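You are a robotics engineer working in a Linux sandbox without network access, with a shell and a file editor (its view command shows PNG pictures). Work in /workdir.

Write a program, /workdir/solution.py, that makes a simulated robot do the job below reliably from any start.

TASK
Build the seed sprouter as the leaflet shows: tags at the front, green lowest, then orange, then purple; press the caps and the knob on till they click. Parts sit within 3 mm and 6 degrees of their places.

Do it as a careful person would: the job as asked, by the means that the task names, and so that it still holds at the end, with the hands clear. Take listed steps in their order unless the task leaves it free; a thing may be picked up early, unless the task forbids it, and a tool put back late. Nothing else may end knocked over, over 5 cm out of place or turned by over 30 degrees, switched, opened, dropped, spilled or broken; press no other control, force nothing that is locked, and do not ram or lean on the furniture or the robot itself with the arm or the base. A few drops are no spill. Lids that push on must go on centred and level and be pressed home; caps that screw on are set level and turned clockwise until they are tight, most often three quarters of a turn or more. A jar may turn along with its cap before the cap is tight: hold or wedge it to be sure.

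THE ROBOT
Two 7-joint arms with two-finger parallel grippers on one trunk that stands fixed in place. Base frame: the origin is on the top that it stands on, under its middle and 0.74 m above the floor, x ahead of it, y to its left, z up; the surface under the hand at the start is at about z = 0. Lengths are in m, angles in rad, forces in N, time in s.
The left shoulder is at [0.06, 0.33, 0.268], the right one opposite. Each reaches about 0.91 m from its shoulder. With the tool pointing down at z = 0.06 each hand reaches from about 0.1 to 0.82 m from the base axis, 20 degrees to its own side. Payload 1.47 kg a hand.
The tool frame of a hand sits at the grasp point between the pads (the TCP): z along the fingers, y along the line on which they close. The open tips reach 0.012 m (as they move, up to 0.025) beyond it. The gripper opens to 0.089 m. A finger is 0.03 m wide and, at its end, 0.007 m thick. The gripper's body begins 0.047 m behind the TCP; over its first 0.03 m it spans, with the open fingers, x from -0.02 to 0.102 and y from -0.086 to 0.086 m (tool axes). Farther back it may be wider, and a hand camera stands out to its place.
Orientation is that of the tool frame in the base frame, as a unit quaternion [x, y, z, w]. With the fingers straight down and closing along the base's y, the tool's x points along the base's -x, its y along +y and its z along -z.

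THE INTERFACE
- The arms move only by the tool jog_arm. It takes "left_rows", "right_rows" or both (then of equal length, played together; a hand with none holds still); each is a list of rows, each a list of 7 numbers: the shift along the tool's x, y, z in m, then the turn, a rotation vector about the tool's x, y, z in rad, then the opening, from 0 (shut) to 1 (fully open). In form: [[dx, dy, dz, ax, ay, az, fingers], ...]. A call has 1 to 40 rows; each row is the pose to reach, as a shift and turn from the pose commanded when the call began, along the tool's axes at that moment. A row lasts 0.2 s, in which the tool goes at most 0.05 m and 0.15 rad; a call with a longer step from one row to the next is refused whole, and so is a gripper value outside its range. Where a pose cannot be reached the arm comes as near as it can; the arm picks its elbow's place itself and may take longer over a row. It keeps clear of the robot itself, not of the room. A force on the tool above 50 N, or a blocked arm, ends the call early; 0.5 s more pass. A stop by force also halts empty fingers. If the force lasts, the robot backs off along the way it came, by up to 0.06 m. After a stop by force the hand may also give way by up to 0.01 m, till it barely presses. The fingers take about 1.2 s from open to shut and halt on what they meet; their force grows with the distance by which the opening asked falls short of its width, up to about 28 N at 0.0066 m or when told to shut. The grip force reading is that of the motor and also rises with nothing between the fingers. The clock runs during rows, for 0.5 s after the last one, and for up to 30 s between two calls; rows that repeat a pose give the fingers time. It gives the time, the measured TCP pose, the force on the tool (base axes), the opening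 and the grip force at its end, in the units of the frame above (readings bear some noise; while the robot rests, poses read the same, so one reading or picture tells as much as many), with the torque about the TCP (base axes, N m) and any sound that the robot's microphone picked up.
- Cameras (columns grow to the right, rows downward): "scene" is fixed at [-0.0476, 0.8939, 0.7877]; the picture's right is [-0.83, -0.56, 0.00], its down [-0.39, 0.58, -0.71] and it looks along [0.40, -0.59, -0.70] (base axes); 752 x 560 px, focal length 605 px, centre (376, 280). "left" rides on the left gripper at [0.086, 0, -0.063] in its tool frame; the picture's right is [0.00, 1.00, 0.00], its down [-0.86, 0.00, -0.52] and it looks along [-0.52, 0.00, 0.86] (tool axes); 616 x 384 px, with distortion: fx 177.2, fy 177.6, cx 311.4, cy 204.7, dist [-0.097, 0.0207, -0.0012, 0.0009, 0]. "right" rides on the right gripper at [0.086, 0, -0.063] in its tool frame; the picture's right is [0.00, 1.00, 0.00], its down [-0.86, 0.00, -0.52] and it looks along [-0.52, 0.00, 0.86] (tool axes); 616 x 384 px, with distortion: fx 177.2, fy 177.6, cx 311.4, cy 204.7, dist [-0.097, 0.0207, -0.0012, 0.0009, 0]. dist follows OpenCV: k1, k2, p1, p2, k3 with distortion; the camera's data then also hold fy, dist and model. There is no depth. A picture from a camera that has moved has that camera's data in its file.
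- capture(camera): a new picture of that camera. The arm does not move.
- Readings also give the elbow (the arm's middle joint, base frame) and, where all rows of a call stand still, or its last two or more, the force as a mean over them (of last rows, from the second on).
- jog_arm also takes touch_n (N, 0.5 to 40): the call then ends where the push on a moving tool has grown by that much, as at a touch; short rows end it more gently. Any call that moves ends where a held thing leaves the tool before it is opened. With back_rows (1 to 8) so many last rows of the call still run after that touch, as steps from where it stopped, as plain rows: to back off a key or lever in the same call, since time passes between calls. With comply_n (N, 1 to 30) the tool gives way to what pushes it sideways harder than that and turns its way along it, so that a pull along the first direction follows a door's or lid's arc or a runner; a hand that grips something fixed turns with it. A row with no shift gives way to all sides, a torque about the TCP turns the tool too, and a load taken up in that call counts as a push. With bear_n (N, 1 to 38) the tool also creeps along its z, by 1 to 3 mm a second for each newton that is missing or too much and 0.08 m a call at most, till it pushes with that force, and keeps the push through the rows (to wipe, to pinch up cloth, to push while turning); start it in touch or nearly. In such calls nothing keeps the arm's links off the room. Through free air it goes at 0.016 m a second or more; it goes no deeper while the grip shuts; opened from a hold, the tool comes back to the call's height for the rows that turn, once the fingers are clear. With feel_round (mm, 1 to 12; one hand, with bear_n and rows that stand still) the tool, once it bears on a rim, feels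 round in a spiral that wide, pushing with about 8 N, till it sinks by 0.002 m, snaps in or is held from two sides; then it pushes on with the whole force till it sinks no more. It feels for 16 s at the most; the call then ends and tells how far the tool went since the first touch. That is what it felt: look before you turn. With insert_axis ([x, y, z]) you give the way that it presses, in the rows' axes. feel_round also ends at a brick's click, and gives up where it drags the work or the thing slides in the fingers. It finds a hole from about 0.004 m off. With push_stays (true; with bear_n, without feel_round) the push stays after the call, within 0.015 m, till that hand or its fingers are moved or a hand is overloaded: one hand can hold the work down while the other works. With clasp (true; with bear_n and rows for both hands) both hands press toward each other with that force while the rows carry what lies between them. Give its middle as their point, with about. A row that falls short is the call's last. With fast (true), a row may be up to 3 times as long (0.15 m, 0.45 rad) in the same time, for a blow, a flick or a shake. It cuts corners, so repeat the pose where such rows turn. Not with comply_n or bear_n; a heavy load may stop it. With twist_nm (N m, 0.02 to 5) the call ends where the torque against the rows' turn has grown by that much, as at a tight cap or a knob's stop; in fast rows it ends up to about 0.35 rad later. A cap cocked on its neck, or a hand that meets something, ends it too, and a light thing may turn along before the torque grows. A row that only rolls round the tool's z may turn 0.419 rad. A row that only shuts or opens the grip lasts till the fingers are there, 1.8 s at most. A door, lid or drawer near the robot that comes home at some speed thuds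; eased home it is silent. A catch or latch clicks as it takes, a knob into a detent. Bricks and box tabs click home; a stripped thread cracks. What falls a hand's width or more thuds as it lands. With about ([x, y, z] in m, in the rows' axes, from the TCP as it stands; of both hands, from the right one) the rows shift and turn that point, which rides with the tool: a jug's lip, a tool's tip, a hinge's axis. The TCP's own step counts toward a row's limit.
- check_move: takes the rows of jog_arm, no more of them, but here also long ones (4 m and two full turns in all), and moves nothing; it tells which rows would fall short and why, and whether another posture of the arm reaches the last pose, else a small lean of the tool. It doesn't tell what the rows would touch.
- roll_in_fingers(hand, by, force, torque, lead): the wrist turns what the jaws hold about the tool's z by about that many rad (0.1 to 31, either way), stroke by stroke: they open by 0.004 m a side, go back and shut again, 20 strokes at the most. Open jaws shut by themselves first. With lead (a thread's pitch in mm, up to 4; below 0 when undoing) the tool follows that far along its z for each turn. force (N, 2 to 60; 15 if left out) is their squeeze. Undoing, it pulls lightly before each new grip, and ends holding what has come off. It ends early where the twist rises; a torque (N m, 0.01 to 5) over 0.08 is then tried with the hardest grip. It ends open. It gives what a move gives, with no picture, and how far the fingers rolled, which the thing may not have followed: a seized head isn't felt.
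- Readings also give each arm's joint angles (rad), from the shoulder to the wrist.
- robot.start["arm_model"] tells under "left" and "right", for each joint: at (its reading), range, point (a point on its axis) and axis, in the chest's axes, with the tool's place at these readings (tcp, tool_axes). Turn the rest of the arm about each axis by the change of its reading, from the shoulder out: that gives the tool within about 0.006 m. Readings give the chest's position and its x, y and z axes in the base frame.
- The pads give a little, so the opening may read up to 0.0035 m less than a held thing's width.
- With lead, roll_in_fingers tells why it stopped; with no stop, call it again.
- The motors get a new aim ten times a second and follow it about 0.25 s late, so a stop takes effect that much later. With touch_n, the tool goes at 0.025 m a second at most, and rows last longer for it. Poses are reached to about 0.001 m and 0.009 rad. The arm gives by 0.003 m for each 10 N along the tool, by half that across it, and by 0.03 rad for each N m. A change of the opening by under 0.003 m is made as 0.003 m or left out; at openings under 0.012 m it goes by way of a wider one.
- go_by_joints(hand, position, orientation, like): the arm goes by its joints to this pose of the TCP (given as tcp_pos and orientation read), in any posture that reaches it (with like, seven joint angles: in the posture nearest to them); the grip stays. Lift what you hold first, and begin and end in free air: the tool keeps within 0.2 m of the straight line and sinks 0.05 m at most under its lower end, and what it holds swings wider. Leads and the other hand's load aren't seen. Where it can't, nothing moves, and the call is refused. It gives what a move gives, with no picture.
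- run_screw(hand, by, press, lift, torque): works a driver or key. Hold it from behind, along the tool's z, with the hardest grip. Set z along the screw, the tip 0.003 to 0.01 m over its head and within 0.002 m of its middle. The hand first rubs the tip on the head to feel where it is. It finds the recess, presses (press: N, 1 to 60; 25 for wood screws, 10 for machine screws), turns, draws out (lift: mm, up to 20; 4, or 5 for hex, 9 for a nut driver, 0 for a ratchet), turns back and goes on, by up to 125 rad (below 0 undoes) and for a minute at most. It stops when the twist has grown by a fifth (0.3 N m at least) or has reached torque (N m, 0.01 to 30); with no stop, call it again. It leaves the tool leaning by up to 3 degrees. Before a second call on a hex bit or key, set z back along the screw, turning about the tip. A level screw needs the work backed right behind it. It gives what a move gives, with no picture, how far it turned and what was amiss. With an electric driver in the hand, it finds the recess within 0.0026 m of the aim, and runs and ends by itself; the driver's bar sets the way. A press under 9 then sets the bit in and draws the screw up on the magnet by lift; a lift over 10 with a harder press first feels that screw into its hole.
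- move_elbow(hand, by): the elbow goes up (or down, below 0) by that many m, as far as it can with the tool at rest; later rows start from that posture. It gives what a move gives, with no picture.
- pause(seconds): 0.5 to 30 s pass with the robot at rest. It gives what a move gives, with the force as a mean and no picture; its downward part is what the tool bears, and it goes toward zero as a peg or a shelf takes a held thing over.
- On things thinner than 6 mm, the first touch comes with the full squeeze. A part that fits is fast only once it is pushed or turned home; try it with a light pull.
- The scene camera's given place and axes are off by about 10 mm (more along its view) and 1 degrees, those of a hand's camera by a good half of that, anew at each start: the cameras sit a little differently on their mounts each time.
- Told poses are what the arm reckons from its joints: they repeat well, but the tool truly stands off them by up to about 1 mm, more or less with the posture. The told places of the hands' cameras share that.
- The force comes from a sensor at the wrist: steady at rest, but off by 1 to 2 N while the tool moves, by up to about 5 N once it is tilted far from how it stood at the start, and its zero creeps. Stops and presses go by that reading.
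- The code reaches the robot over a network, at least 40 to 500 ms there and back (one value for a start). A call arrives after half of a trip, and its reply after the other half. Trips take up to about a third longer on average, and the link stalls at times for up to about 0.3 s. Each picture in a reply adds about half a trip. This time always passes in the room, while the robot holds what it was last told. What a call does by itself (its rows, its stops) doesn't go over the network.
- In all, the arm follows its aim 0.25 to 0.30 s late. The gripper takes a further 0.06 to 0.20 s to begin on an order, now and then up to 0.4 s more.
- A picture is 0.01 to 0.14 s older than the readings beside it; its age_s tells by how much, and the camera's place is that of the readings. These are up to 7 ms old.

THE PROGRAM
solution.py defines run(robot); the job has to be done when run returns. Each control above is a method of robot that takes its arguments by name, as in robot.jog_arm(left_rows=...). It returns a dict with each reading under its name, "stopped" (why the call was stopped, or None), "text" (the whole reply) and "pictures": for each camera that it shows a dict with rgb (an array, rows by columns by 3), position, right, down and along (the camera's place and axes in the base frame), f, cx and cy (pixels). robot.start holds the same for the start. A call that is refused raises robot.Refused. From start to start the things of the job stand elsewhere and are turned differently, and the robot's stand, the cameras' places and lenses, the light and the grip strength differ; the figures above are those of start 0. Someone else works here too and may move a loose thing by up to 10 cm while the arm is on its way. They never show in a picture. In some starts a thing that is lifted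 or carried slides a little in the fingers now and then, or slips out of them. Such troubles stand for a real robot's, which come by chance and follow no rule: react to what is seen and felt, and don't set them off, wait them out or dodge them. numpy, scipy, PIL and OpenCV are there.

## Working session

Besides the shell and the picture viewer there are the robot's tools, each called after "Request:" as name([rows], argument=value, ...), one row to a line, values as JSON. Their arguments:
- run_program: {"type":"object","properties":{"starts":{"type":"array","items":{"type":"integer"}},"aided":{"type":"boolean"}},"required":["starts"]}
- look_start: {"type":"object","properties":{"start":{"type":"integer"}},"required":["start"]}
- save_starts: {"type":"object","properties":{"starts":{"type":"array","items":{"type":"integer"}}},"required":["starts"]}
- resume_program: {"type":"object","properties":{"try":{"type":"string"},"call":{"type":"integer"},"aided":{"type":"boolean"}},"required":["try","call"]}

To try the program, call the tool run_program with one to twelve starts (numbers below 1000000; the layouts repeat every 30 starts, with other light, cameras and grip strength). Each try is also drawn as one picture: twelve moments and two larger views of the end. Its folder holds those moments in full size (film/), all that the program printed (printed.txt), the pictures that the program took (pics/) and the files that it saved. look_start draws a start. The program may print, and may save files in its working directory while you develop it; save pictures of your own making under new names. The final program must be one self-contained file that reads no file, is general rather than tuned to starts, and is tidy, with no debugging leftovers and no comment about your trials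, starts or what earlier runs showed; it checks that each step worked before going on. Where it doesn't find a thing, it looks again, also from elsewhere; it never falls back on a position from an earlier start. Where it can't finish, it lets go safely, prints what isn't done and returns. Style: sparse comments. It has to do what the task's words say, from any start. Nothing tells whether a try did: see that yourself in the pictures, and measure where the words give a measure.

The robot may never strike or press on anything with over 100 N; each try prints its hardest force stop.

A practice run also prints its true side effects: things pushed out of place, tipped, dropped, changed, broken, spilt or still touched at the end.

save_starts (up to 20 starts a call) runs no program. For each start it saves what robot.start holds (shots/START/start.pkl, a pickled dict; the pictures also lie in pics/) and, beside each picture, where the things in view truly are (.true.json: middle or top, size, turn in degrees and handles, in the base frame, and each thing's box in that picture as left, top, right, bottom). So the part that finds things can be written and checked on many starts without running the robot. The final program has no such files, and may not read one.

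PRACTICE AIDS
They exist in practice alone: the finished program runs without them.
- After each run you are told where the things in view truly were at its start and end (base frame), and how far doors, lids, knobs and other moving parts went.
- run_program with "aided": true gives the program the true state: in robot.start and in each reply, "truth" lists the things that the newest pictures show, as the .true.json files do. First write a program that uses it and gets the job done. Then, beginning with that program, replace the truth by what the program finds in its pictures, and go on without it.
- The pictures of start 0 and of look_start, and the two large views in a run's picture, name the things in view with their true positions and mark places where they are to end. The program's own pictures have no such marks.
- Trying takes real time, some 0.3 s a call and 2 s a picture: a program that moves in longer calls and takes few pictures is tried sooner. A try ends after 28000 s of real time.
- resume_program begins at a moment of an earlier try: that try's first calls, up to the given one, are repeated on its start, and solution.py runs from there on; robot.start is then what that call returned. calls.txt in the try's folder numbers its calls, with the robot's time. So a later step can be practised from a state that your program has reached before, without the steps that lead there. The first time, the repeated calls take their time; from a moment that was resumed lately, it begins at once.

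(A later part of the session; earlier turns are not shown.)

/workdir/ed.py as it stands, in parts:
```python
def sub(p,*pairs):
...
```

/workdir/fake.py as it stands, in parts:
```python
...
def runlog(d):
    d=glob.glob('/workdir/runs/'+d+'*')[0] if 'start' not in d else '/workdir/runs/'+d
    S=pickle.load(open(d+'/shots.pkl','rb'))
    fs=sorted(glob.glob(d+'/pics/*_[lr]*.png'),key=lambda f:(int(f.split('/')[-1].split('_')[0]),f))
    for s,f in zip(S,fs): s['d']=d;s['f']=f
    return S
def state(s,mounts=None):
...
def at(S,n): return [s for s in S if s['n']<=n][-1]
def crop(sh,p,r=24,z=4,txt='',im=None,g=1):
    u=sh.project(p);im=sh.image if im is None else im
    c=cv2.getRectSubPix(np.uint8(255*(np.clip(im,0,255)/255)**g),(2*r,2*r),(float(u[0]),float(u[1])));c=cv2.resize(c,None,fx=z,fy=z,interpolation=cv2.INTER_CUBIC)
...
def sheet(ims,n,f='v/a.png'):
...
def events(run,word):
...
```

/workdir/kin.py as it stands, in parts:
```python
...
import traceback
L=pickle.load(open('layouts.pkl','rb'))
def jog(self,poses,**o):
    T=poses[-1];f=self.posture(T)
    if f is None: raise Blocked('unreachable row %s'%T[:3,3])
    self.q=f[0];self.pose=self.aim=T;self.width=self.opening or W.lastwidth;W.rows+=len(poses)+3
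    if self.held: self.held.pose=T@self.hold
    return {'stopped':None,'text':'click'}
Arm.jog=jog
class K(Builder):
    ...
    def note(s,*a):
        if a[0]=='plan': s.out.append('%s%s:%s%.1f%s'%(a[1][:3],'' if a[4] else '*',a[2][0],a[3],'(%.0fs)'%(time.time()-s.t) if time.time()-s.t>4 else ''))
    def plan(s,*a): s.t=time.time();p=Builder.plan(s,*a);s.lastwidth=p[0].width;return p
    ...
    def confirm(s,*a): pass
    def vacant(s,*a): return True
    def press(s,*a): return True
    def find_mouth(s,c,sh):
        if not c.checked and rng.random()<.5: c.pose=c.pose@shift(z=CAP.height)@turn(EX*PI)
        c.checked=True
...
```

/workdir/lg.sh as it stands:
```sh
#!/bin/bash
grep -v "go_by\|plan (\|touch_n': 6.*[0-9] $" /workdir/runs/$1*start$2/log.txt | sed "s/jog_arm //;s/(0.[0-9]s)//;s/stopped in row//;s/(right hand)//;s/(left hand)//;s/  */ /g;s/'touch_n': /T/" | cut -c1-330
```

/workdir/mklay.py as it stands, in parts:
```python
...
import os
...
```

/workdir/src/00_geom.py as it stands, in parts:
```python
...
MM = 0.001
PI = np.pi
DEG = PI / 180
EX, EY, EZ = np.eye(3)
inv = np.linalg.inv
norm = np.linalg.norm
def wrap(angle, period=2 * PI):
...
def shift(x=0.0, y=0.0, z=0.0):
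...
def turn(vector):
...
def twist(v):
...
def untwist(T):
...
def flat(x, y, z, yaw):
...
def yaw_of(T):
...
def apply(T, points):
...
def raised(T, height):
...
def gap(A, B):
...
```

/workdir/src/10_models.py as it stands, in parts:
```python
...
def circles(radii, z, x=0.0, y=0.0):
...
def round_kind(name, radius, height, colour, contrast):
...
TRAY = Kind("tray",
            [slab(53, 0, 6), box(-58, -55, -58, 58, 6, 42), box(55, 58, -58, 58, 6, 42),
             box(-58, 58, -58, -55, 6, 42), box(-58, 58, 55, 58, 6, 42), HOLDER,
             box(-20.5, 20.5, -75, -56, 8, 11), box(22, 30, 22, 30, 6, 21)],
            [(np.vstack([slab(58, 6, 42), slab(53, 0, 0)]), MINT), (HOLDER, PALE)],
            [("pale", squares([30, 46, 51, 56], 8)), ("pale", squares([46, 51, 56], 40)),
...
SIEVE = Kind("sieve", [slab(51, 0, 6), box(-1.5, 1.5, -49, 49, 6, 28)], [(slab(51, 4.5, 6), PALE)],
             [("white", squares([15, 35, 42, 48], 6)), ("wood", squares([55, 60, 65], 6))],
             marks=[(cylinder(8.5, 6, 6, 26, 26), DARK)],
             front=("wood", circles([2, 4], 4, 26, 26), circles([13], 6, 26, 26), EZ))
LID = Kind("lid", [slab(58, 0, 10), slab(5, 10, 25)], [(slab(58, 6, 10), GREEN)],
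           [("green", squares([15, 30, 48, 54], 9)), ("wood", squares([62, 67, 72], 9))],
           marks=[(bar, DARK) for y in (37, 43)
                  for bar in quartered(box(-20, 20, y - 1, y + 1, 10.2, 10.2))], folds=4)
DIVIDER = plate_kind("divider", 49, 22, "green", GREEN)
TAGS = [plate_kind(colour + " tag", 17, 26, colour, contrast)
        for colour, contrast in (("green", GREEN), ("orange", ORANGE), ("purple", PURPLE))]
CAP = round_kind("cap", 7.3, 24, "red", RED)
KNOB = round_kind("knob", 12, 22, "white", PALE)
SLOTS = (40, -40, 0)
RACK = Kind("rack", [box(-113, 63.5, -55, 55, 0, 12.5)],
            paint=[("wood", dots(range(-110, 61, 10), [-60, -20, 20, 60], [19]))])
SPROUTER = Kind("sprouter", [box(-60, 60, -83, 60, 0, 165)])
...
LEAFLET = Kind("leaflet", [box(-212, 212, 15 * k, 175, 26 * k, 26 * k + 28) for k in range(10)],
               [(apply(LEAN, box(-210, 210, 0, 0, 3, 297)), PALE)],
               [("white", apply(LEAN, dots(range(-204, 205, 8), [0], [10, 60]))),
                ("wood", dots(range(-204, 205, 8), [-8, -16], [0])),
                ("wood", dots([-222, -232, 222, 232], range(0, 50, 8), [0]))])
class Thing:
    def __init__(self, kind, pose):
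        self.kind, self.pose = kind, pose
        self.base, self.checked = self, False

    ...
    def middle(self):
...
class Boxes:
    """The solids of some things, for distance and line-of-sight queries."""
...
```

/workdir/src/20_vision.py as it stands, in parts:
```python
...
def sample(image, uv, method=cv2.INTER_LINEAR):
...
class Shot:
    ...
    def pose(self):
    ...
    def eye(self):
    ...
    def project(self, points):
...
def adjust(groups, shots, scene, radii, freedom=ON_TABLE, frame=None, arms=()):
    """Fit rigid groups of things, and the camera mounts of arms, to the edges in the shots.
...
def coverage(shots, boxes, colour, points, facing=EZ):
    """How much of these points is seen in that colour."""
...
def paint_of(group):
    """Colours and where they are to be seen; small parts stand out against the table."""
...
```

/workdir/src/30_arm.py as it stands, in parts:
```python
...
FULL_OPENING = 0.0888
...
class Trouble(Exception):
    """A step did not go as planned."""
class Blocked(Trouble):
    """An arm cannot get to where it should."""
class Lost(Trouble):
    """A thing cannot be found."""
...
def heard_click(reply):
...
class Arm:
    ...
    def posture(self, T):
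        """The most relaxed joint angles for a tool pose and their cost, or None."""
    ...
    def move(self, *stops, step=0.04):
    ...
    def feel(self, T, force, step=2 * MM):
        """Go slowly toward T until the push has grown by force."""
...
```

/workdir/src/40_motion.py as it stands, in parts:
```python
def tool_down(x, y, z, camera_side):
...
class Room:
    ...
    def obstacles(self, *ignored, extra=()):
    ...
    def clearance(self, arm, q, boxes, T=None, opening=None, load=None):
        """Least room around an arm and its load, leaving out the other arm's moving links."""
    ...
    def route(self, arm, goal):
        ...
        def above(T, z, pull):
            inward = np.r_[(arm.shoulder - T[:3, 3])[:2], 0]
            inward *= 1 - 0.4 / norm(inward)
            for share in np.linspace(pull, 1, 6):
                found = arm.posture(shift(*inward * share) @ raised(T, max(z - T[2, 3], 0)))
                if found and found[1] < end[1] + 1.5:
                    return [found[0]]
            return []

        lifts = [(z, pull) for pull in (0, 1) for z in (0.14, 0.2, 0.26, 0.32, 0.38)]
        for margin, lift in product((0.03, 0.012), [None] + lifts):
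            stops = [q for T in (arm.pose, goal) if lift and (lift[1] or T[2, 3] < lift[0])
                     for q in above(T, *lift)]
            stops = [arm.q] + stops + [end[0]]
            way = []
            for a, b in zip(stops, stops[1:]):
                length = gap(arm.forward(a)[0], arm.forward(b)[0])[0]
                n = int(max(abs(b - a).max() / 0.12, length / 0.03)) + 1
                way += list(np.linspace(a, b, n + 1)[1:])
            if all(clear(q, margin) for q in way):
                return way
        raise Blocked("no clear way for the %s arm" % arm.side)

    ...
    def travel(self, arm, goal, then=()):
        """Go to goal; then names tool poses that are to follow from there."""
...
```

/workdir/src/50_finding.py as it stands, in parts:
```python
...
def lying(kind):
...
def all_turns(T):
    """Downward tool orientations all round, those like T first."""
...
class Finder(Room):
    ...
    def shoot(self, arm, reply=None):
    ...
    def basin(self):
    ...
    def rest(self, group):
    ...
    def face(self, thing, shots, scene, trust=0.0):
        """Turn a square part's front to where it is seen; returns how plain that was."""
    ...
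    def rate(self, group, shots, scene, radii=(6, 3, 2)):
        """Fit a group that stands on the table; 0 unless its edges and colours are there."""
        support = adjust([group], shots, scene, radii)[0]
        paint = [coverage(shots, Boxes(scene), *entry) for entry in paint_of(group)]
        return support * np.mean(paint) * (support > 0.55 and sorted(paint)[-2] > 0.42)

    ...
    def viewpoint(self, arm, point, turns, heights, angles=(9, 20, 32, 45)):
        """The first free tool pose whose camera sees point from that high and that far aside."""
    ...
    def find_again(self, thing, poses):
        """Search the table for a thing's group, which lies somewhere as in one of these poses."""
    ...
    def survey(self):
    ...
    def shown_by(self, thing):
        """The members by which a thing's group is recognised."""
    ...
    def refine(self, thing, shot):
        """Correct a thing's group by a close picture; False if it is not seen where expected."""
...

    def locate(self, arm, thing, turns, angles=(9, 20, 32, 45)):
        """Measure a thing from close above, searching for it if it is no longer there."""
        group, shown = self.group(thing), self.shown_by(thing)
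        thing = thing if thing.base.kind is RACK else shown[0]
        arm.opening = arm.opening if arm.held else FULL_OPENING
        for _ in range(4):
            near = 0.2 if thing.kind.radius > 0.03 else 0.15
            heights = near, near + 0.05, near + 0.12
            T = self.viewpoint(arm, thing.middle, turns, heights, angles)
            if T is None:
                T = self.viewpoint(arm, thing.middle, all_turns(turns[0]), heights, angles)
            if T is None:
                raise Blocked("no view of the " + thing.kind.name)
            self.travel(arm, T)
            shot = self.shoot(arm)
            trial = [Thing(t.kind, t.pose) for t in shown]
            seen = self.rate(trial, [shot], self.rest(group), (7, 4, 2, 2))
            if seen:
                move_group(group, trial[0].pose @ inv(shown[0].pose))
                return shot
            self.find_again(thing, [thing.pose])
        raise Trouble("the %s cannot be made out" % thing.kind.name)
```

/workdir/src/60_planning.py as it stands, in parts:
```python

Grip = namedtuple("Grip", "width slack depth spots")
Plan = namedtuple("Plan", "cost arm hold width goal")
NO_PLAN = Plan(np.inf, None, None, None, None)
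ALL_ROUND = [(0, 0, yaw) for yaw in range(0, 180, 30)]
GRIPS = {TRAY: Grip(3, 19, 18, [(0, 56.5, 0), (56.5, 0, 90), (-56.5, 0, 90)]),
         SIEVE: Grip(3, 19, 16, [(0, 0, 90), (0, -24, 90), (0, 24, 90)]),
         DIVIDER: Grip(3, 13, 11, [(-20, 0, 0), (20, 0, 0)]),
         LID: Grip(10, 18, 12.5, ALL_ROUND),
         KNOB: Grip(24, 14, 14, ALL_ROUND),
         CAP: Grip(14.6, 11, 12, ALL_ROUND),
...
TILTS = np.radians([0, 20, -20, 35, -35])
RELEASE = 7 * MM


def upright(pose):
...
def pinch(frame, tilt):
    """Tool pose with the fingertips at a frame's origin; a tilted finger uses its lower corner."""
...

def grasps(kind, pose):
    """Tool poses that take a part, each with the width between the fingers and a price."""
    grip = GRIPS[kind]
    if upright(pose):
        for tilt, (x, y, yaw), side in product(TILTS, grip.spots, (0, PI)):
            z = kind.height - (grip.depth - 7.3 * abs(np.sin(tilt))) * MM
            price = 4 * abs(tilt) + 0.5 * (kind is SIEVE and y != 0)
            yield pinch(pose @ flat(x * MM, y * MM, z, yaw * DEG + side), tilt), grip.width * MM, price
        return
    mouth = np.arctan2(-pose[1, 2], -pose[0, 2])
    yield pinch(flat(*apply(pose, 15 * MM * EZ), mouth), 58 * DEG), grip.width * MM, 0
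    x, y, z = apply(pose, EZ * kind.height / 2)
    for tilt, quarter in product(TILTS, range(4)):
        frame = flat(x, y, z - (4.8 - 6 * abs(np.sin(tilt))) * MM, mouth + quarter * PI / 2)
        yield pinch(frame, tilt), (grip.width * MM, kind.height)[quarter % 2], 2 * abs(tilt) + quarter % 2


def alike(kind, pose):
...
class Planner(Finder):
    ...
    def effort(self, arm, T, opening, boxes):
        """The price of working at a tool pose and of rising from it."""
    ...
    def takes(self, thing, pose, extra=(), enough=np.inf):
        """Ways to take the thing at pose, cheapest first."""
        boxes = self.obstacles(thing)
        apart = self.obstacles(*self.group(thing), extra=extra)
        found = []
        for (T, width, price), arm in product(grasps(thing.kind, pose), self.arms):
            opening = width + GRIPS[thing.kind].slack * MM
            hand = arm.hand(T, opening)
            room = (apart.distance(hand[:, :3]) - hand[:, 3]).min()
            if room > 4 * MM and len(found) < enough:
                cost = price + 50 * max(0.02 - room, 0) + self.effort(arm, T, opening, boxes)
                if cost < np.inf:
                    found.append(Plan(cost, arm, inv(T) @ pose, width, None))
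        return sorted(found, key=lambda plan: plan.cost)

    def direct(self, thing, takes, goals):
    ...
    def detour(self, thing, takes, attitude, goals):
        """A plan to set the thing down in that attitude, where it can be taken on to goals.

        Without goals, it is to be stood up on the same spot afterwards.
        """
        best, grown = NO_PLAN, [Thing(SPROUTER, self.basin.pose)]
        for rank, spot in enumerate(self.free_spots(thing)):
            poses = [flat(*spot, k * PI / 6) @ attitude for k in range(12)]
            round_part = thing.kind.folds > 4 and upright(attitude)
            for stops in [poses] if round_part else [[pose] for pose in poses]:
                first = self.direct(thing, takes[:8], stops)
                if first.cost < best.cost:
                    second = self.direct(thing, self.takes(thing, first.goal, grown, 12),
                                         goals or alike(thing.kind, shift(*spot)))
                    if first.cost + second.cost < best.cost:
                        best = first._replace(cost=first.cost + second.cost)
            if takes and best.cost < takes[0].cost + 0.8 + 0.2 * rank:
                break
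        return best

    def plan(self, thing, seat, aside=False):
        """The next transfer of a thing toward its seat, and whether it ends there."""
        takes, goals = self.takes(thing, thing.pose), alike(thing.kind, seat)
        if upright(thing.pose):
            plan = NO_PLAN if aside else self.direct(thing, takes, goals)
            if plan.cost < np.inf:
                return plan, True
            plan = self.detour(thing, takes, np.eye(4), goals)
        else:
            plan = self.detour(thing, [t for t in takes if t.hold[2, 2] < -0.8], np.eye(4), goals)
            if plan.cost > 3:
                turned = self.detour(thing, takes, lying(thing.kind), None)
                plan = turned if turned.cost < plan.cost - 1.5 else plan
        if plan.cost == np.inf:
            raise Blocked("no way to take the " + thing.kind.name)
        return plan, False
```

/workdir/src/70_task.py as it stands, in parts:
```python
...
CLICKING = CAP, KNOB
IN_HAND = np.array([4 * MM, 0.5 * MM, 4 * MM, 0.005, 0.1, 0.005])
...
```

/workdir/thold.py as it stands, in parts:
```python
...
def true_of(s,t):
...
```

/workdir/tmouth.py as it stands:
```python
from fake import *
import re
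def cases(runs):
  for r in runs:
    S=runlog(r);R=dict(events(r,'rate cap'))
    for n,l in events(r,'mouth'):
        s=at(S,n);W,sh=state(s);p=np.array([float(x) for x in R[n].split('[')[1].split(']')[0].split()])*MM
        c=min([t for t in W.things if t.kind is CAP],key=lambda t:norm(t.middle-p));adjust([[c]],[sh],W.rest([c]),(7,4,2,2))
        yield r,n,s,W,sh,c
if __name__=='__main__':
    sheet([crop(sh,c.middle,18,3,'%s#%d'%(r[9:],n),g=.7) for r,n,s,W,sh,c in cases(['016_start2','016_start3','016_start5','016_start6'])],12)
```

View /workdir/v/a.png

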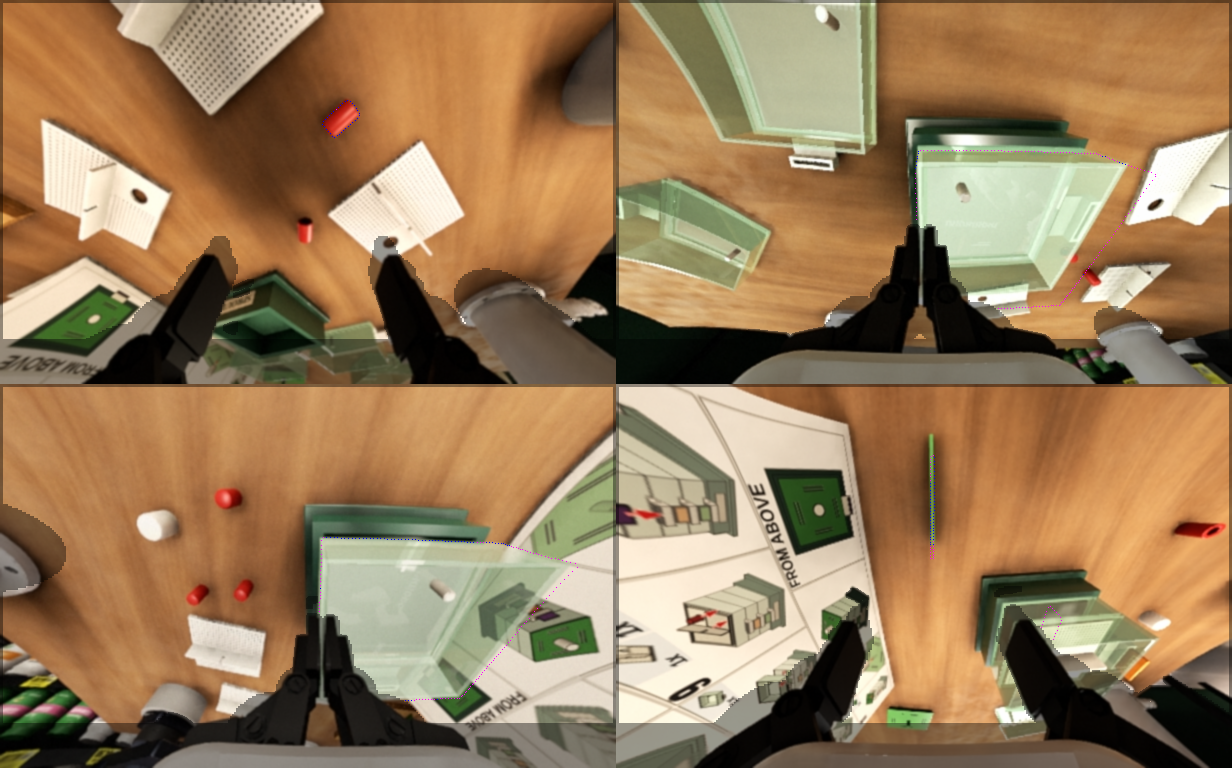

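```bash
cd /workdir && cat > t.py <<'E'
from fake import *
np.set_printoptions(precision=2)
S=runlog('016_start2')
for n in (80,83,88):
  s=at(S,n);W,sh=state(s);c=min([t for t in W.things if t.kind is CAP],key=lambda t:norm(t.middle-[.28,.038,0]))
  print(adjust([[c]],[sh],W.rest([c]),(7,4,2,2)),[coverage([sh],Boxes(W.rest([c])),*e) for e in paint_of([c])]);print(sample(sh.image,sh.project(paint_of([c])[0][1][None,::3]))[0].round().tolist(),sample(sh.image,sh.project(paint_of([c])[1][1][None]))[0].mean(0))
E
python3 t.py
```

```text
[np.float64(0.6538461538461539)] [np.float64(0.6997052001756683), np.float64(0.9205013141424541)]
[[11.0, 0.0, 0.0], [154.0, 71.0, 59.0], [72.0, 5.0, 2.0], [254.0, 175.0, 153.0], [232.0, 85.0, 64.0], [213.0, 44.0, 29.0]] [146.43  86.57  47.42]
[np.float64(0.5416666666666666)] [np.float64(0.7252129306578983), np.float64(0.9026855142293897)]
[[13.0, 1.0, 1.0], [90.0, 37.0, 30.0], [45.0, 3.0, 2.0], [221.0, 146.0, 132.0], [155.0, 37.0, 26.0], [137.0, 21.0, 13.0]] [78.76 45.56 23.55]
[np.float64(0.4166666666666667)] [np.float64(0.6433536299450402), np.float64(0.9200966559379786)]
[[8.0, 0.0, 0.0], [118.0, 61.0, 53.0], [44.0, 1.0, 1.0], [220.0, 151.0, 135.0], [145.0, 38.0, 28.0], [120.0, 19.0, 12.0]] [78.18 45.93 23.76]
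```

```bash
cd /workdir && cat > t.py <<'E'
from fake import *
np.set_printoptions(precision=2)
for r,n in (('016_start2',186),('016_start5',178),('016_start3',466)):
    s=at(runlog(r),n);W,sh=state(s);a=sh.arm;t=a.held;frame=a.pose@shift(z=.018);out=[]
    for z,ang in product((0,7,14),(0,-.15,.15)):
        tr=Thing(t.kind,frame@twist([0,0,z*MM,0,ang,0])@inv(frame)@t.pose);sup=adjust([[tr]],[sh],[],(6,4,3,2),IN_HAND*[1,1,1,6,1,1],frame)[0]
        out.append((round(sup,2),untwist(inv(frame)@tr.pose@inv(t.pose)@frame)*1e3))
    for o in sorted(out,key=lambda o:-o[0])[:2]: print(n,*o)
s=runlog('016_start6')[-1];W,sh=state(s);a=W.arms[1];print(a.pose[:3,3],a.q,W.clearance(a,a.q,W.obstacles(),load=a.load))
goal=raised(W.basin.pose@shift(z=.074)@inv(a.hold),.019);e=a.posture(goal);print(goal[:3,3],e,W.clearance(a,e[0],W.obstacles(),load=a.load));print([t.pose[:2,3] for t in W.things if t.kind is LEAFLET])
E
python3 t.py; ./lg.sh 016 2 | grep "^#\(18[0-9]\) " | cut -c1-120;./lg.sh 016 6 | grep "plan tray"
```

```text
186 0.81 [ 0.74 -0.18  9.7  38.93 -4.16  1.22]
186 0.8 [ 0.42 -0.08 10.97 27.93 -3.35 -1.19]
178 0.46 [   1.55   -0.35    8.97   12.43 -214.85    0.67]
178 0.45 [ 0.2  -0.6   0.96  2.59 -5.58  1.28]
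466 0.81 [ 0.52  0.14  5.47 -4.63 -0.13  2.97]
466 0.81 [ 0.65  0.14  5.44 -4.9  -1.34  2.93]
[0.24 0.28 0.09] [ 1.35  0.68 -0.09  1.46  0.07  0.99  0.98] 0.029437930807143773
#186 t359 hold 0.357 [ 6.52 2.91 -247.68]
#186 t359 refine basin 0.922 [-0.31 0.64 -0.5 ]
#188 t362 left {T3} pos [398.2 218.4 98.8] F [0.1, -0.1, -0.5] w 0.003 4 : TOUCH
#188 t362 short 10.5 [ 0.24 -0.41] [0. 0.]
#136 t318 plan tray left 0.013 True [0.42 0.13 0.04]
#252 t541 plan tray right 0.896 True [0.42 0.13 0.07]Traceback (most recent call last):
    m, n = a.shape[-2:]
    ^^^^
ValueError: not enough values to unpack (expected 2, got 0)

During handling of the above exception, another exception occurred:

Traceback (most recent call last):
  File "/workdir/t.py", line 10, in <module>
    goal=raised(W.basin.pose@shift(z=.074)@inv(a.hold),.019);e=a.posture(goal);print(goal[:3,3],e,W.clearance(a,e[0],W.obstacles(),load=a.load));print([t.pose[:2,3] for t in W.things if t.kind is LEAFLET])
                                           ~~~^^^^^^^^
numpy.linalg.LinAlgError: 0-dimensional array given. Array must be at least two-dimensional
```

```bash
cd /workdir && python3 mklay.py; cat > t.py <<'E'
from fake import *
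np.set_printoptions(precision=3)
S=runlog('016_start6')
s=S[-1];W,sh=state(s);a=W.arms[1];t=min([t for t in W.things if t.kind is TRAY],key=lambda t:norm(t.middle-a.pose[:3,3]))
a.hold=inv(raised(a.pose,-.045))@t.pose;a.held=t;a.pose=raised(a.pose,.015);a.q=a.posture(a.pose)[0]
B=W.obstacles();print(a.pose[:3,3],a.q,W.clearance(a,a.q,B,load=a.load))
goal=raised(W.basin.pose@shift(z=.074)@inv(a.hold),.019);e=a.posture(goal);print(goal[:3,3],e,W.clearance(a,e[0],B,load=a.load))
for z in (.2,.32):
    q0,q1=[a.posture(raised(T,z-T[2,3]))[0] for T in (a.pose,goal)]
    print(z,np.array([W.clearance(a,q,B,load=a.load) for q in np.linspace(q0,q1,12)]))
E
python3 t.py
```

```text
[0, 1, 2, 3, 4, 5, 6, 9, 15, 19, 29]
[0.239 0.276 0.109] [ 1.266  0.663  0.025  1.452 -0.021  1.023  1.025] 0.018082957308550782
[0.417 0.185 0.142] (array([ 0.95 ,  0.614,  0.018,  1.433, -0.009,  1.098, -2.15 ]), np.float64(0.0010878441196362294)) 0.012165525057519928
0.2 [0.018 0.007 0.014 0.041 0.065 0.072 0.071 0.07  0.07  0.07  0.07  0.07 ]
0.32 [0.018 0.007 0.014 0.041 0.065 0.072 0.089 0.096 0.102 0.109 0.115 0.121]
```

```bash
cd /workdir && cat > t.py <<'E'
from tmouth import *
from thold import true_of
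out=[]
for r,n,s,W,sh,c in cases(['016_start2','016_start3','016_start5','016_start6','013_start1']):
    z=min((0,24),key=lambda z:norm(apply(c.pose,z*MM*EZ)-sh.eye));e=apply(c.pose,z*MM*EZ)
    side=np.cross(c.pose[:3,2],e-sh.eye);side/=norm(side)
    v=sample(sh.image,sh.project((e+np.outer([-5.3,5.3,-1,1],side)*MM)[None]))[0]@[1,-1.7,0]
    x=true_of(s,c);away=c.middle-e
    out.append((round((v[2:].mean()+5)/(v[:2].mean()+5),2),'%s#%d'%(r[9:],n),x and int(round(wrap(x['yaw']*DEG-np.arctan2(away[1],away[0]))/DEG/90))))
print(' '.join('%.2f:%s(%s)'%o for o in sorted(out,key=lambda o:o[0])))
E
python3 t.py
```

```text
0.30:2#161(None) 0.35:2#120(None) 0.35:1#72(None) 0.36:2#45(0) 0.36:1#48(0) 0.45:2#80(None) 0.46:2#48(0) 0.46:5#119(-1) 0.47:6#123(0) 0.54:3#145(None) 0.54:5#96(0) 0.58:6#106(-1) 0.59:1#86(None) 0.65:1#101(0) 0.72:5#79(1) 0.74:1#45(0) 0.75:1#74(None) 0.76:2#63(1) 0.81:3#128(1) 0.85:6#47(None) 0.87:3#92(1) 0.88:6#52(-2) 0.91:3#76(-1) 0.91:6#50(-2) 0.92:5#153(None) 0.93:3#113(0) 0.93:6#87(-2) 0.94:3#162(None) 0.94:5#100(0) 0.94:1#114(-1) 0.95:1#99(0) 0.97:6#89(-2) 0.99:3#108(2) 0.99:1#60(-1) 1.02:3#90(1) 1.04:3#78(-1) 1.05:3#46(-2) 1.05:3#111(0) 1.06:3#48(-2) 1.08:6#67(None) 1.09:5#44(-2) 1.11:5#42(-2) 1.12:3#63(-1) 1.14:5#59(-1) 1.18:6#82(-2) 1.19:2#165(None) 1.20:5#63(-1) 1.21:2#65(-1) 1.27:5#117(1) 1.27:6#104(1) 1.28:3#147(None) 1.28:5#136(None) 1.34:5#138(None) 1.36:6#121(0) 1.39:2#138(None) 1.42:2#140(None) 1.43:5#115(-1)
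```

```bash
cd /workdir && cat > t.py <<'E'
from fake import *
ims=[]
for r in ['016_start3','016_start5']:
    S=runlog(r)
    for n,l in events(r,'(rate|refine) (cap|knob)'):
        s=at(S,n);W,sh=state(s);c=min([t for t in W.things if t.kind in CLICKING],key=lambda t:norm(t.middle-sh.arm.pose[:3,3]-(sh.arm.pose[:3,0]*.06 if 'rate' in l else 0)))
        if not upright(c.pose): continue
        adjust([[c]],[sh],W.rest([c]),(7,4,2,2));h=c.kind.height/MM;R=c.kind.halves[0,0]/MM
        v=[sample(sh.image,sh.project(apply(c.pose,circles([q],h))[None]))[0,:,0].mean() for q in (1.5,R*.77)]
        ims.append(crop(sh,c.middle,24,2,'%d %.2f'%(n,v[0]/v[1])))
sheet(ims,14)
E
python3 t.py
```

```text
(no output)
```

View /workdir/v/a.png

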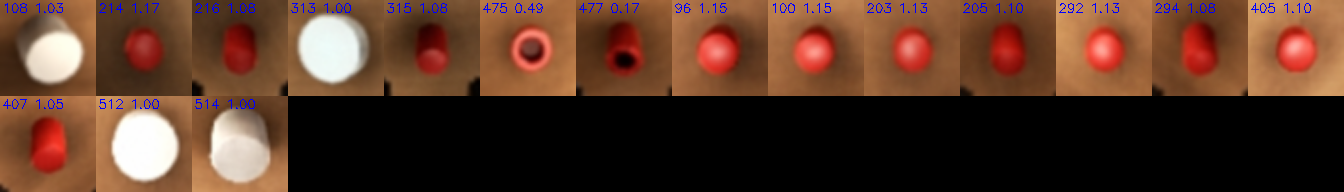

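```bash
cd /workdir && ./lg.sh 016 5 | grep -A22 "plan \(lid\|knob\)" | grep "short\|confirm" | cut -c1-100; ./lg.sh 016 3 | grep short | awk '{printf "%s ",$4}' | cut -c1-330; echo;  ./lg.sh 016 5 | grep short | awk '{printf "%s ",$4}'; python3 - <<'E'
from ed import sub
sub('src/40_motion.py',('        lifts = [','            way = []'),'''        lifts = [(z, pull) for pull in (0, 1) for z in (0.14, 0.2, 0.26, 0.32, 0.38)]
        for roll_at, margin, lift in product((None, 0.5, 1, 0), (0.03, 0.012), [None] + lifts):
            ups = [above(T, *lift) if lift and (lift[1] or T[2, 3] < lift[0]) else []
                   for T in (arm.pose, goal)]
            out, back = [arm.q] + ups[0], ups[1] + [end[0]]
            if roll_at is not None:
                q = out[-1] + roll_at * (back[0] - out[-1])
                out += [np.r_[q[:6], out[-1][6]], np.r_[q[:6], back[0][6]]]
            stops = out + back
''')
sub('src/50_finding.py','''        return support * np.mean(paint) * (support > 0.55 and sorted(paint)[-2] > 0.42)''',
'''        need = 0.3 if group[0].kind is CAP and min(paint) > 0.55 else 0.55
        return support * np.mean(paint) * (support > need and sorted(paint)[-2] > 0.42)''',
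('    def locate','            if T is None:\n                T = self'),'''    def locate(self, arm, thing, turns, angles=(9, 20, 32, 45), near=None):
        """Measure a thing from close above, searching for it if it is no longer there."""
        group, shown = self.group(thing), self.shown_by(thing)
        thing = thing if thing.base.kind is RACK else shown[0]
        arm.opening = arm.opening if arm.held else FULL_OPENING
        near = near or (0.2 if thing.kind.radius > 0.03 else 0.15)
        heights = near, near + 0.02, near + 0.05, near + 0.12
        for yaw in (0, 0, PI, PI / 2):
            T = self.viewpoint(arm, thing.middle, [turn(EZ * yaw) @ T for T in turns], heights, angles)
''','all_turns(turns[0]), heights, angles)','all_turns(turns[0]), heights)')
sub('src/10_models.py','round_kind("knob", 12, 22,','round_kind("knob", 12, 24,','SLOTS = ','ROUND = CAP, KNOB\nSLOTS = ')
sub('src/60_planning.py',('GRIPS = ','TILTS'),'''GRIPS = {TRAY: Grip(3, 19, 22, both_ways((0, 56.5, 0), (56.5, 0, 90), (-56.5, 0, 90))),
         SIEVE: Grip(3, 19, 18, both_ways((0, 0, 90), (0, -24, 90), (0, 24, 90))),
         DIVIDER: Grip(3, 13, 13.5, [(20, 0, 0), (-20, 0, 180)]),
         LID: Grip(10, 18, 13, ALL_ROUND),
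         KNOB: Grip(24, 14, 17, ALL_ROUND),
         CAP: Grip(14.6, 11, 14, ALL_ROUND),
         **{tag: Grip(3, 13, 14, both_ways((0, 0, 0))) for tag in TAGS}}
''','''Grip = namedtuple''','''def both_ways(*spots):
    return [(x, y, yaw + half) for x, y, yaw in spots for half in (0, 180)]


Grip = namedtuple''','range(0, 180, 30)','range(0, 360, 30)',
('def grasps','    x, y, z = apply'),'''def reversed_pose(kind, pose):
    return pose @ shift(z=kind.height) @ turn(EX * PI)


def grasps(kind, pose):
    """Tool poses that take a part, each with the width between the fingers and a price."""
    grip = GRIPS[kind]
    if upright(pose):
        for tilt, (x, y, yaw) in product(TILTS, grip.spots):
            z = kind.height - (grip.depth - 7.3 * abs(np.sin(tilt))) * MM
            price = 4 * abs(tilt) + 0.5 * (kind is SIEVE and y != 0)
            yield pinch(pose @ flat(x * MM, y * MM, z, yaw * DEG), tilt), grip.width * MM, price
        return
    # This slanted grasp serves a round part both lying and standing.
    slanted = pinch(flat(0, 0, 15 * MM, 0) @ turn(-EY * PI / 2) @ turn(EZ * PI), 58 * DEG)
    if upright(reversed_pose(kind, pose)):
        for T in alike(kind, reversed_pose(kind, pose)):
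            yield T @ slanted, grip.width * MM, 0
        return
    yield pose @ slanted, grip.width * MM, 0
    mouth = np.arctan2(-pose[1, 2], -pose[0, 2])
''',
'''            round_part = thing.kind.folds > 4 and upright(attitude)
            for stops in [poses] if round_part else [[pose] for pose in poses]:
                first = self.direct(thing, takes[:8], stops)
                if first.cost < best.cost:
                    second = self.direct(thing, self.takes(thing, first.goal, grown, 12),
''','''            for pose in poses[:1] if thing.kind in ROUND and upright(attitude) else poses:
                first = self.direct(thing, takes[:8], alike(thing.kind, pose))
                if first.cost < best.cost:
                    second = self.direct(thing, self.takes(thing, pose, grown, 12),
''',
'''            plan = self.detour(thing, [t for t in takes if t.hold[2, 2] < -0.8], np.eye(4), goals)
            if plan.cost > 3:
                turned = self.detour(thing, takes, lying(thing.kind), None)
                plan = turned if turned.cost < plan.cost - 1.5 else plan
''','''            plan = self.detour(thing, [t for t in takes if t.hold[2, 2] < -0.8], np.eye(4), goals)
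            if plan.cost > 3:
                turned = self.detour(thing, takes, lying(thing.kind), None)
                plan = turned if turned.cost < plan.cost - 1.5 else plan
''',
'''                    if first.cost + second.cost < best.cost:
                        best = first._replace(cost=first.cost + second.cost)
''','''                    cost = first.cost + min(second.cost, DEAD_END)
                    best = first._replace(cost=cost) if cost < best.cost else best
''','RELEASE = 7 * MM\n','RELEASE = 7 * MM\nDEAD_END = 12\n',
'''                cost = price + 50 * max(0.02 - room, 0) + self.effort(arm, T, opening, boxes)
''','''                cost = price + 50 * max(0.02 - room, 0) + self.effort(arm, T, opening, boxes)
                cost += sum(0.3 + (gap(T, tried)[1] < 0.4) for a, tried in thing.failed if a is arm)
''')
sub('src/10_models.py','self.base, self.checked = self, False','self.base, self.checked, self.failed = self, False, []')
E
cat > src/70_task.py <<'E'


FIRST_FLOOR = 0.039
STOREY = 0.035
IN_HAND = np.array([4 * MM, 0.5 * MM, 4 * MM, 0.005, 0.02, 0.005])
SINKING = np.array([0.3 * MM, 0.3 * MM, 8 * MM, 0.002, 0.002, 0.002])
LOOSE = np.array([5 * MM, 5 * MM, 5 * MM, 0.05, 0.05, 0.05])
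# How far above its seat, in mm, a part may stop and still have entered it.
ENTERED = {TRAY: 3.5, SIEVE: 3, CAP: 10, DIVIDER: 6.5, LID: 3, KNOB: 8, **dict.fromkeys(TAGS, 5)}


def steps():
    """Each part and its seat in the basin's frame, in the leaflet's order."""
    for level, tag in enumerate(TAGS):
        floor = FIRST_FLOOR + level * STOREY
        yield TRAY, shift(z=floor)
        yield SIEVE, shift(z=floor + 0.004)
        yield CAP, shift(0.026, 0.026, floor + 0.005)
        yield tag, shift(0, -0.0782, floor + 0.012)
        yield DIVIDER, shift(z=floor + 0.010)
    yield LID, shift(z=floor + STOREY)
    yield KNOB, shift(z=floor + STOREY + 0.011)


class Builder(Planner):
    def find_mouth(self, thing, shot):
        """Turn a round part end for end if the end that faces the camera belies its pose."""
        kind = thing.kind
        z = min((0, kind.height), key=lambda z: norm(apply(thing.pose, z * EZ) - shot.eye))
        centre, rim = (sample(shot.image, shot.project(apply(thing.pose, circles([r], z / MM))[None]))
                       [0, :, 0] for r in (1.5, 0.75 * kind.halves[0, 0] / MM))
        self.note("mouth", centre.mean() / np.median(rim), z == 0, norm(thing.middle - shot.eye))
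        if (centre.mean() < 0.75 * np.median(rim)) != (z == 0):
            thing.pose = reversed_pose(kind, thing.pose)
        thing.checked = True

    def look_into(self, thing):
        """Look at one end of a lying round part from low down."""
        arm = min(self.arms, key=lambda arm: abs(norm(arm.shoulder - thing.middle) - 0.48)
                  + 0.3 * sum(a is arm for a, _ in thing.failed))
        axis = np.arctan2(thing.pose[1, 2], thing.pose[0, 2])
        turns = [tool_down(0, 0, 0, axis + end) @ turn(-EY * tilt * DEG)
                 for tilt in (25, 12, 0) for end in (0, PI)]
        self.find_mouth(thing, self.locate(arm, thing, turns, (38, 48, 28), 0.112))

    def inspect(self, arm, thing, tool):
        level = tool_down(0, 0, 0, yaw_of(tool))
        if thing.kind.folds == 2 and thing.base is thing:
            shot = self.locate(arm, thing, [level @ turn(EZ * a) for a in (-PI / 2, PI / 2)], (25, 38))
        else:
            shot = self.locate(arm, thing, [level, tool] if upright(thing.pose) else [level])
        if thing.kind.front:
            self.face(thing, [shot], self.rest([thing]), trust=0.25)
        if thing.kind in ROUND and abs(thing.pose[2, 2]) > 0.9:
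            self.find_mouth(thing, shot)

    def check_hold(self, arm, shot):
        """Correct the hold if the picture shows that the part has slid in the fingers."""
        kind, first = arm.held.kind, arm.pose @ arm.first_hold
        large = kind in (TRAY, SIEVE, LID)
        frame = arm.pose @ shift(z=0.018)
        trials = [Thing(kind, raised(first, -z * MM)) for z in (0, 5, 10, 15)]
        support = np.array([adjust([[t]], [shot], [], (5, 3, 2), *(IN_HAND, frame) if large else [SINKING])[0]
                            for t in trials])
        sunk = np.array([first[2, 3] - t.pose[2, 3] for t in trials])
        best = np.argmax(support - 10 * abs(sunk))
        slide = untwist(inv(frame) @ trials[best].pose @ inv(first) @ frame)
        self.note("hold", support[best], slide[[0, 2, 4]] / MM)
        if support[best] > 0.55:
            slide *= np.array([1, 0, 1, 0, 1, 0]) * (large or sunk[best] > 2.5 * MM)
            arm.held.pose = frame @ twist(slide) @ inv(frame) @ first
            arm.hold = inv(arm.pose) @ arm.held.pose

    def take(self, thing, plan):
        arm, hold, tool = plan.arm, plan.hold, thing.pose @ inv(plan.hold)
        arm.opening = plan.width + GRIPS[thing.kind].slack * MM
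        self.travel(arm, raised(tool, 0.045), [tool])
        if not self.refine(thing, self.shoot(arm)):
            raise Trouble("the %s is not where it was" % thing.kind.name)
        tool = thing.pose @ inv(hold)
        arm.move(raised(tool, 0.03))
        if arm.feel(tool, 6, 4 * MM)["stopped"] and gap(arm.pose, tool)[0] > 3 * MM:
            raise Trouble("the fingers met something above the " + thing.kind.name)
        arm.grip(0)
        if abs(arm.width - plan.width) > 1.5 * MM:
            raise Trouble("the fingers missed the " + thing.kind.name)
        error = untwist(inv(arm.pose) @ tool)
        arm.hold = arm.first_hold = twist(error * [1, 0, 1, 0, 1, 0]) @ hold
        arm.held = thing.base = thing
        arm.move(raised(tool, 0.008), step=0.003)
        arm.move(raised(tool, 0.06), step=0.015)

    def let_go(self, arm):
        arm.held = None
        arm.grip(min(arm.width + RELEASE, FULL_OPENING))
        arm.move(raised(arm.aim, 0.02), raised(arm.aim, 0.07), step=0.015)

    def set_down(self, arm, goal):
        thing, tool = arm.held, goal @ inv(arm.hold)
        self.travel(arm, raised(tool, 0.045), [tool])
        arm.move(raised(tool, 0.025))
        arm.feel(raised(tool, -8 * MM), 5 if thing.kind is DIVIDER else 2, 1.5 * MM)
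        self.note("down", (arm.pose - tool)[2, 3] / MM)
        thing.pose = min(alike(thing.kind, goal), key=lambda T: round(T[2, 0], 2))
        self.let_go(arm)

    def line_up(self, arm, seat):
        """Hover over the seat until a picture confirms the hold and the sprouter's place."""
        basin = self.basin
        rise = max(t.pose[2, 3] + t.kind.height for t in self.group(basin)) + 0.02 - seat[2, 3]
        for _ in range(4):
            before = basin.pose @ seat @ inv(arm.hold)
            self.travel(arm, raised(before, rise), [before])
            shot = self.shoot(arm)
            self.check_hold(arm, shot)
            if not self.refine(basin, shot):
                self.locate(arm, basin, [before])
                continue
            tool = basin.pose @ seat @ inv(arm.hold)
            if np.dot(gap(before, tool), (1, 0.1)) < 5 * MM:
                arm.move(raised(tool, rise - 6 * MM))
                return tool
        raise Trouble("the %s cannot be lined up" % arm.held.kind.name)

    def lower(self, arm, tool):
        """Let the part down; while it stands on a rim, try the likeliest spot not yet tried."""
        kind = arm.held.kind
        spots = np.stack(np.meshgrid(*[np.linspace(-4, 4, 41)] * 2), -1)
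        along, across = (spots @ tool[:2, :2]).transpose(2, 0, 1)
        odds = (1 + (along / 2.4) ** 2 + (across / 1.8) ** 2) ** -2.5
        T = tool
        for _ in range(16):
            reply = arm.feel(raised(T, -8 * MM), 8 if kind in ROUND else 3.5, 1.5 * MM)
            *tried, short = (arm.pose - tool)[:3, 3] / MM
            self.note("short", short, np.array(tried), (T - tool)[:2, 3] / MM)
            if short < ENTERED[kind]:
                return reply
            for spot in (tried, (T - tool)[:2, 3] / MM):
                odds *= 1 - 0.8 * np.exp(-(norm(spots - spot, axis=2) / 0.75) ** 4)
            T = shift(*spots.reshape(-1, 2)[cv2.blur(odds, (5, 5)).argmax()] * MM) @ tool
            arm.move(raised(arm.aim, 3 * MM), raised(T, (short + 3) * MM))
        raise Trouble("the %s does not go in" % kind.name)

    def push_home(self, arm, thing):
        """Press on a part with the shut fingers; True if it clicks or stands at its right height."""
        top = raised(thing.pose @ inv(arm.first_hold), GRIPS[thing.kind].depth * MM)
        arm.grip(0)
        arm.move(raised(top, 0.015))
        reply = arm.feel(raised(top, -0.015), 4, 1.5 * MM)
        self.note("TAP", (arm.pose - top)[2, 3] / MM)
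        if thing.kind in ROUND:
            home = heard_click(reply) or arm.press(40, 4 * MM)
        else:
            home = arm.pose[2, 3] - top[2, 3] < 2.5 * MM
        arm.move(raised(arm.aim, 0.06), step=0.015)
        return home

    def confirm(self, arm, thing):
        shot = self.shoot(arm)
        seat = inv(self.basin.pose) @ thing.pose
        self.refine(self.basin, shot)
        trial = Thing(thing.kind, self.basin.pose @ seat)
        support = adjust([[trial]], [shot], self.rest([thing]), (5, 3, 2, 2), LOOSE)[0]
        self.note("confirm", support, untwist(inv(self.basin.pose @ seat) @ trial.pose) / MM,
                  coverage([shot], Boxes(self.rest([thing])), *paint_of([trial])[0]))
        thing.pose = self.basin.pose @ seat

    def insert(self, arm, seat):
        thing, tool = arm.held, self.line_up(arm, seat)
        reply = self.lower(arm, tool)
        if thing.kind in ROUND:
            home = heard_click(reply) or arm.press(36, 3 * MM)
        else:
            home = abs((arm.pose @ arm.first_hold)[2, 3] - seat[2, 3]) < 2 * MM
        thing.pose = self.basin.pose @ seat
        self.let_go(arm)
        if not (home or self.push_home(arm, thing)):
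            raise Lost("the %s did not go home" % thing.kind.name)
        self.confirm(arm, thing)
        thing.base = self.basin
        self.things.sort(key=lambda t: t is thing)

    def transfer(self, thing, seat, aside):
        """Carry a thing one stage on its way; True once it is in its seat."""
        if not upright(thing.pose) and not thing.checked:
            self.look_into(thing)
        plan, last = self.plan(thing, self.basin.pose @ seat, aside)
        self.note("plan", thing.kind.name, plan.arm.side, plan.cost, last, plan.goal[:3, 3])
        before, tool = thing.pose, thing.pose @ inv(plan.hold)
        thing.failed.append((plan.arm, tool))
        self.inspect(plan.arm, thing, tool)
        distance, angle = gap(before, thing.pose)
        self.note("seen", distance / MM, angle)
        if distance < 6 * MM and angle < 0.15:
            self.take(thing, plan)
            if last:
                self.insert(plan.arm, inv(self.basin.pose) @ plan.goal)
            else:
                self.set_down(plan.arm, plan.goal)
        thing.failed.pop()
        return thing.base is self.basin

    def unload(self, arm, seat):
        """Set the held part down on a free spot."""
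        thing, takes = arm.held, [Plan(0, arm, arm.hold, arm.width, None)]
        if upright(thing.pose):
            plan = self.detour(thing, takes, np.eye(4), alike(thing.kind, self.basin.pose @ seat))
        else:
            plan = self.detour(thing, takes, lying(thing.kind), None)
        if plan.goal is None:
            raise Blocked("no place to set the %s down" % thing.kind.name)
        self.set_down(arm, plan.goal)

    def find_fallen(self, thing):
        for arm in self.arms:
            arm.held = None
        self.note("FELL", thing.pose[:3, 3] / MM, norm((thing.middle - self.basin.middle)[:2]))
        poses = [np.eye(4)] + [lying(thing.kind)] * (thing.kind in ROUND)
        thing.pose, thing.checked = flat(*thing.middle[:2], 0, 0), False
        self.find_again(thing, poses)

    def attempt(self, thing, seat, aside=False):
        """Try a transfer; after a mishap, get the hands clear and find what fell."""
        try:
            try:
                return self.transfer(thing, seat, aside)
            except (Lost, Dropped):
                raise
            except Trouble as trouble:
                self.note("TROUBLE", trouble)
                for arm in self.arms:
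                    if arm.held:
                        arm.move(raised(arm.aim, 0.04), step=0.01)
                        self.unload(arm, seat)
                    elif self.clearance(arm, arm.q, self.obstacles()) < 0.01:
                        self.let_go(arm)
        except Dropped:
            self.find_fallen(thing)
        return False

    def lay_out(self):
        """Stand the caps up, and get them and the knob out of the growing sprouter's way."""
        grown, seats = [Thing(SPROUTER, self.basin.pose)], dict(steps())
        for thing in [t for t in self.things if t.kind in ROUND]:
            for _ in range(8):
                if upright(thing.pose) and any(t.cost < 1.3 for t in self.takes(thing, thing.pose, grown, 12)):
                    break
                self.attempt(thing, seats[thing.kind], aside=True)

    def fetch(self, kind, seat):
        loose = [t for t in self.things if t.kind is kind and t.base is not self.basin]
        thing = min(loose, key=lambda t: norm(t.middle - self.basin.middle) - upright(t.pose))
        if not any(self.attempt(thing, seat) for _ in range(12)):
            raise Trouble("the %s could not be brought to its seat" % kind.name)

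    def build(self):
        self.survey()
        self.lay_out()
        for kind, seat in steps():
            self.fetch(kind, seat)


def run(robot):
    Builder(robot).build()
E
python3 - <<'E'
from ed import sub
sub('src/70_task.py','''        thing.failed.pop()
''','''            thing.failed = []
        del thing.failed[-1:]
''')
sub('kin.py',"    def vacant(s,*a): return True\n","    def refine(s,*a): return True\n    def push_home(s,*a): return True\n",
"'text':'click'","'text':'heard: snap'",
"if not c.checked and rng.random()<.5: c.pose=c.pose@shift(z=CAP.height)@turn(EX*PI)","if (not c.checked and not upright(c.pose) and rng.random()<.5) or (upright(c.pose) and rng.random()<FLIP): c.pose=reversed_pose(c.kind,c.pose)",
"L=pickle","import os;FLIP=float(os.environ.get('FLIP',0))\nL=pickle",
"        if a[0]=='plan'","        if a[0]=='TROUBLE': s.out.append('[%s]'%a[1])\n        if a[0]=='plan'")
E
(FLIP=.3 python3 kin.py 6 3 1 & python3 kin.py 2 29 19 15; wait)
```

```text
#504 t1094 short 4.905 [ 0.33 -0.09] [0. 0.]
#506 t1097 short 0.305 [-0.27 1.11] [0. 1.2]
#509 t1100 confirm 0.982 [ 0.62 -1.3 0.56 -1.01 7.62 -3.79] 0.943
#523 t1131 short 2.3 [0.31 0.5 ] [0. 0.]
#534 t1145 confirm 0.909 [ 0.51 0.01 2.11 -13. -7.32 -0.2 ] 0.702
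3.76 0.06 -0.105 0.699 -0.199 -3.458 4.123 0.123 -0.383 15.2 15.6 0.7 0.199 6.367 6.267 6.267 6.367 6.267 6.167 6.267 6.267 6.367 6.167 6.467 6.167 6.067 6.567 6.467 6.367 6.267 7.967 7.867 6.067 6.167 7.467 6.367 -1.933 4.296 -0.404 -0.483 16.6 16.7 16.3 16.5 16.4 16.5 16.4 16.4 16.2 16.4 16.3 16.4 16.3 16.1 16.2 16.3 16.3 16.4

0.1 -0.176 0.9 -0.2 0.839 -0.419 0.044 0.8 -0.1 10.991 10.691 10.191 10.491 10.991 9.691 10.691 10.891 10.691 -0.209 -0.494 1.043 0.901 -0.0 9.574 -0.026 4.905 0.305 2.3 Traceback (most recent call last):
  File "/workdir/kin.py", line 43, in <module>
    W.build()
    ~~~~~~~^^
  File "<string>", line 1424, in build
  File "<string>", line 1417, in fetch
  File "<string>", line 1417, in <genexpr>
  File "<string>", line 1390, in attempt
  File "<string>", line 1354, in transfer
  File "<string>", line 1216, in inspect
TypeError: K.face() got an unexpected keyword argument 'trust'
Traceback (most recent call last):
  File "/workdir/kin.py", line 43, in <module>
    W.build()
    ~~~~~~~^^
  File "<string>", line 1424, in build
  File "<string>", line 1417, in fetch
  File "<string>", line 1417, in <genexpr>
  File "<string>", line 1390, in attempt
  File "<string>", line 1354, in transfer
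  File "<string>", line 1216, in inspect
TypeError: K.face() got an unexpected keyword argument 'trust'
```

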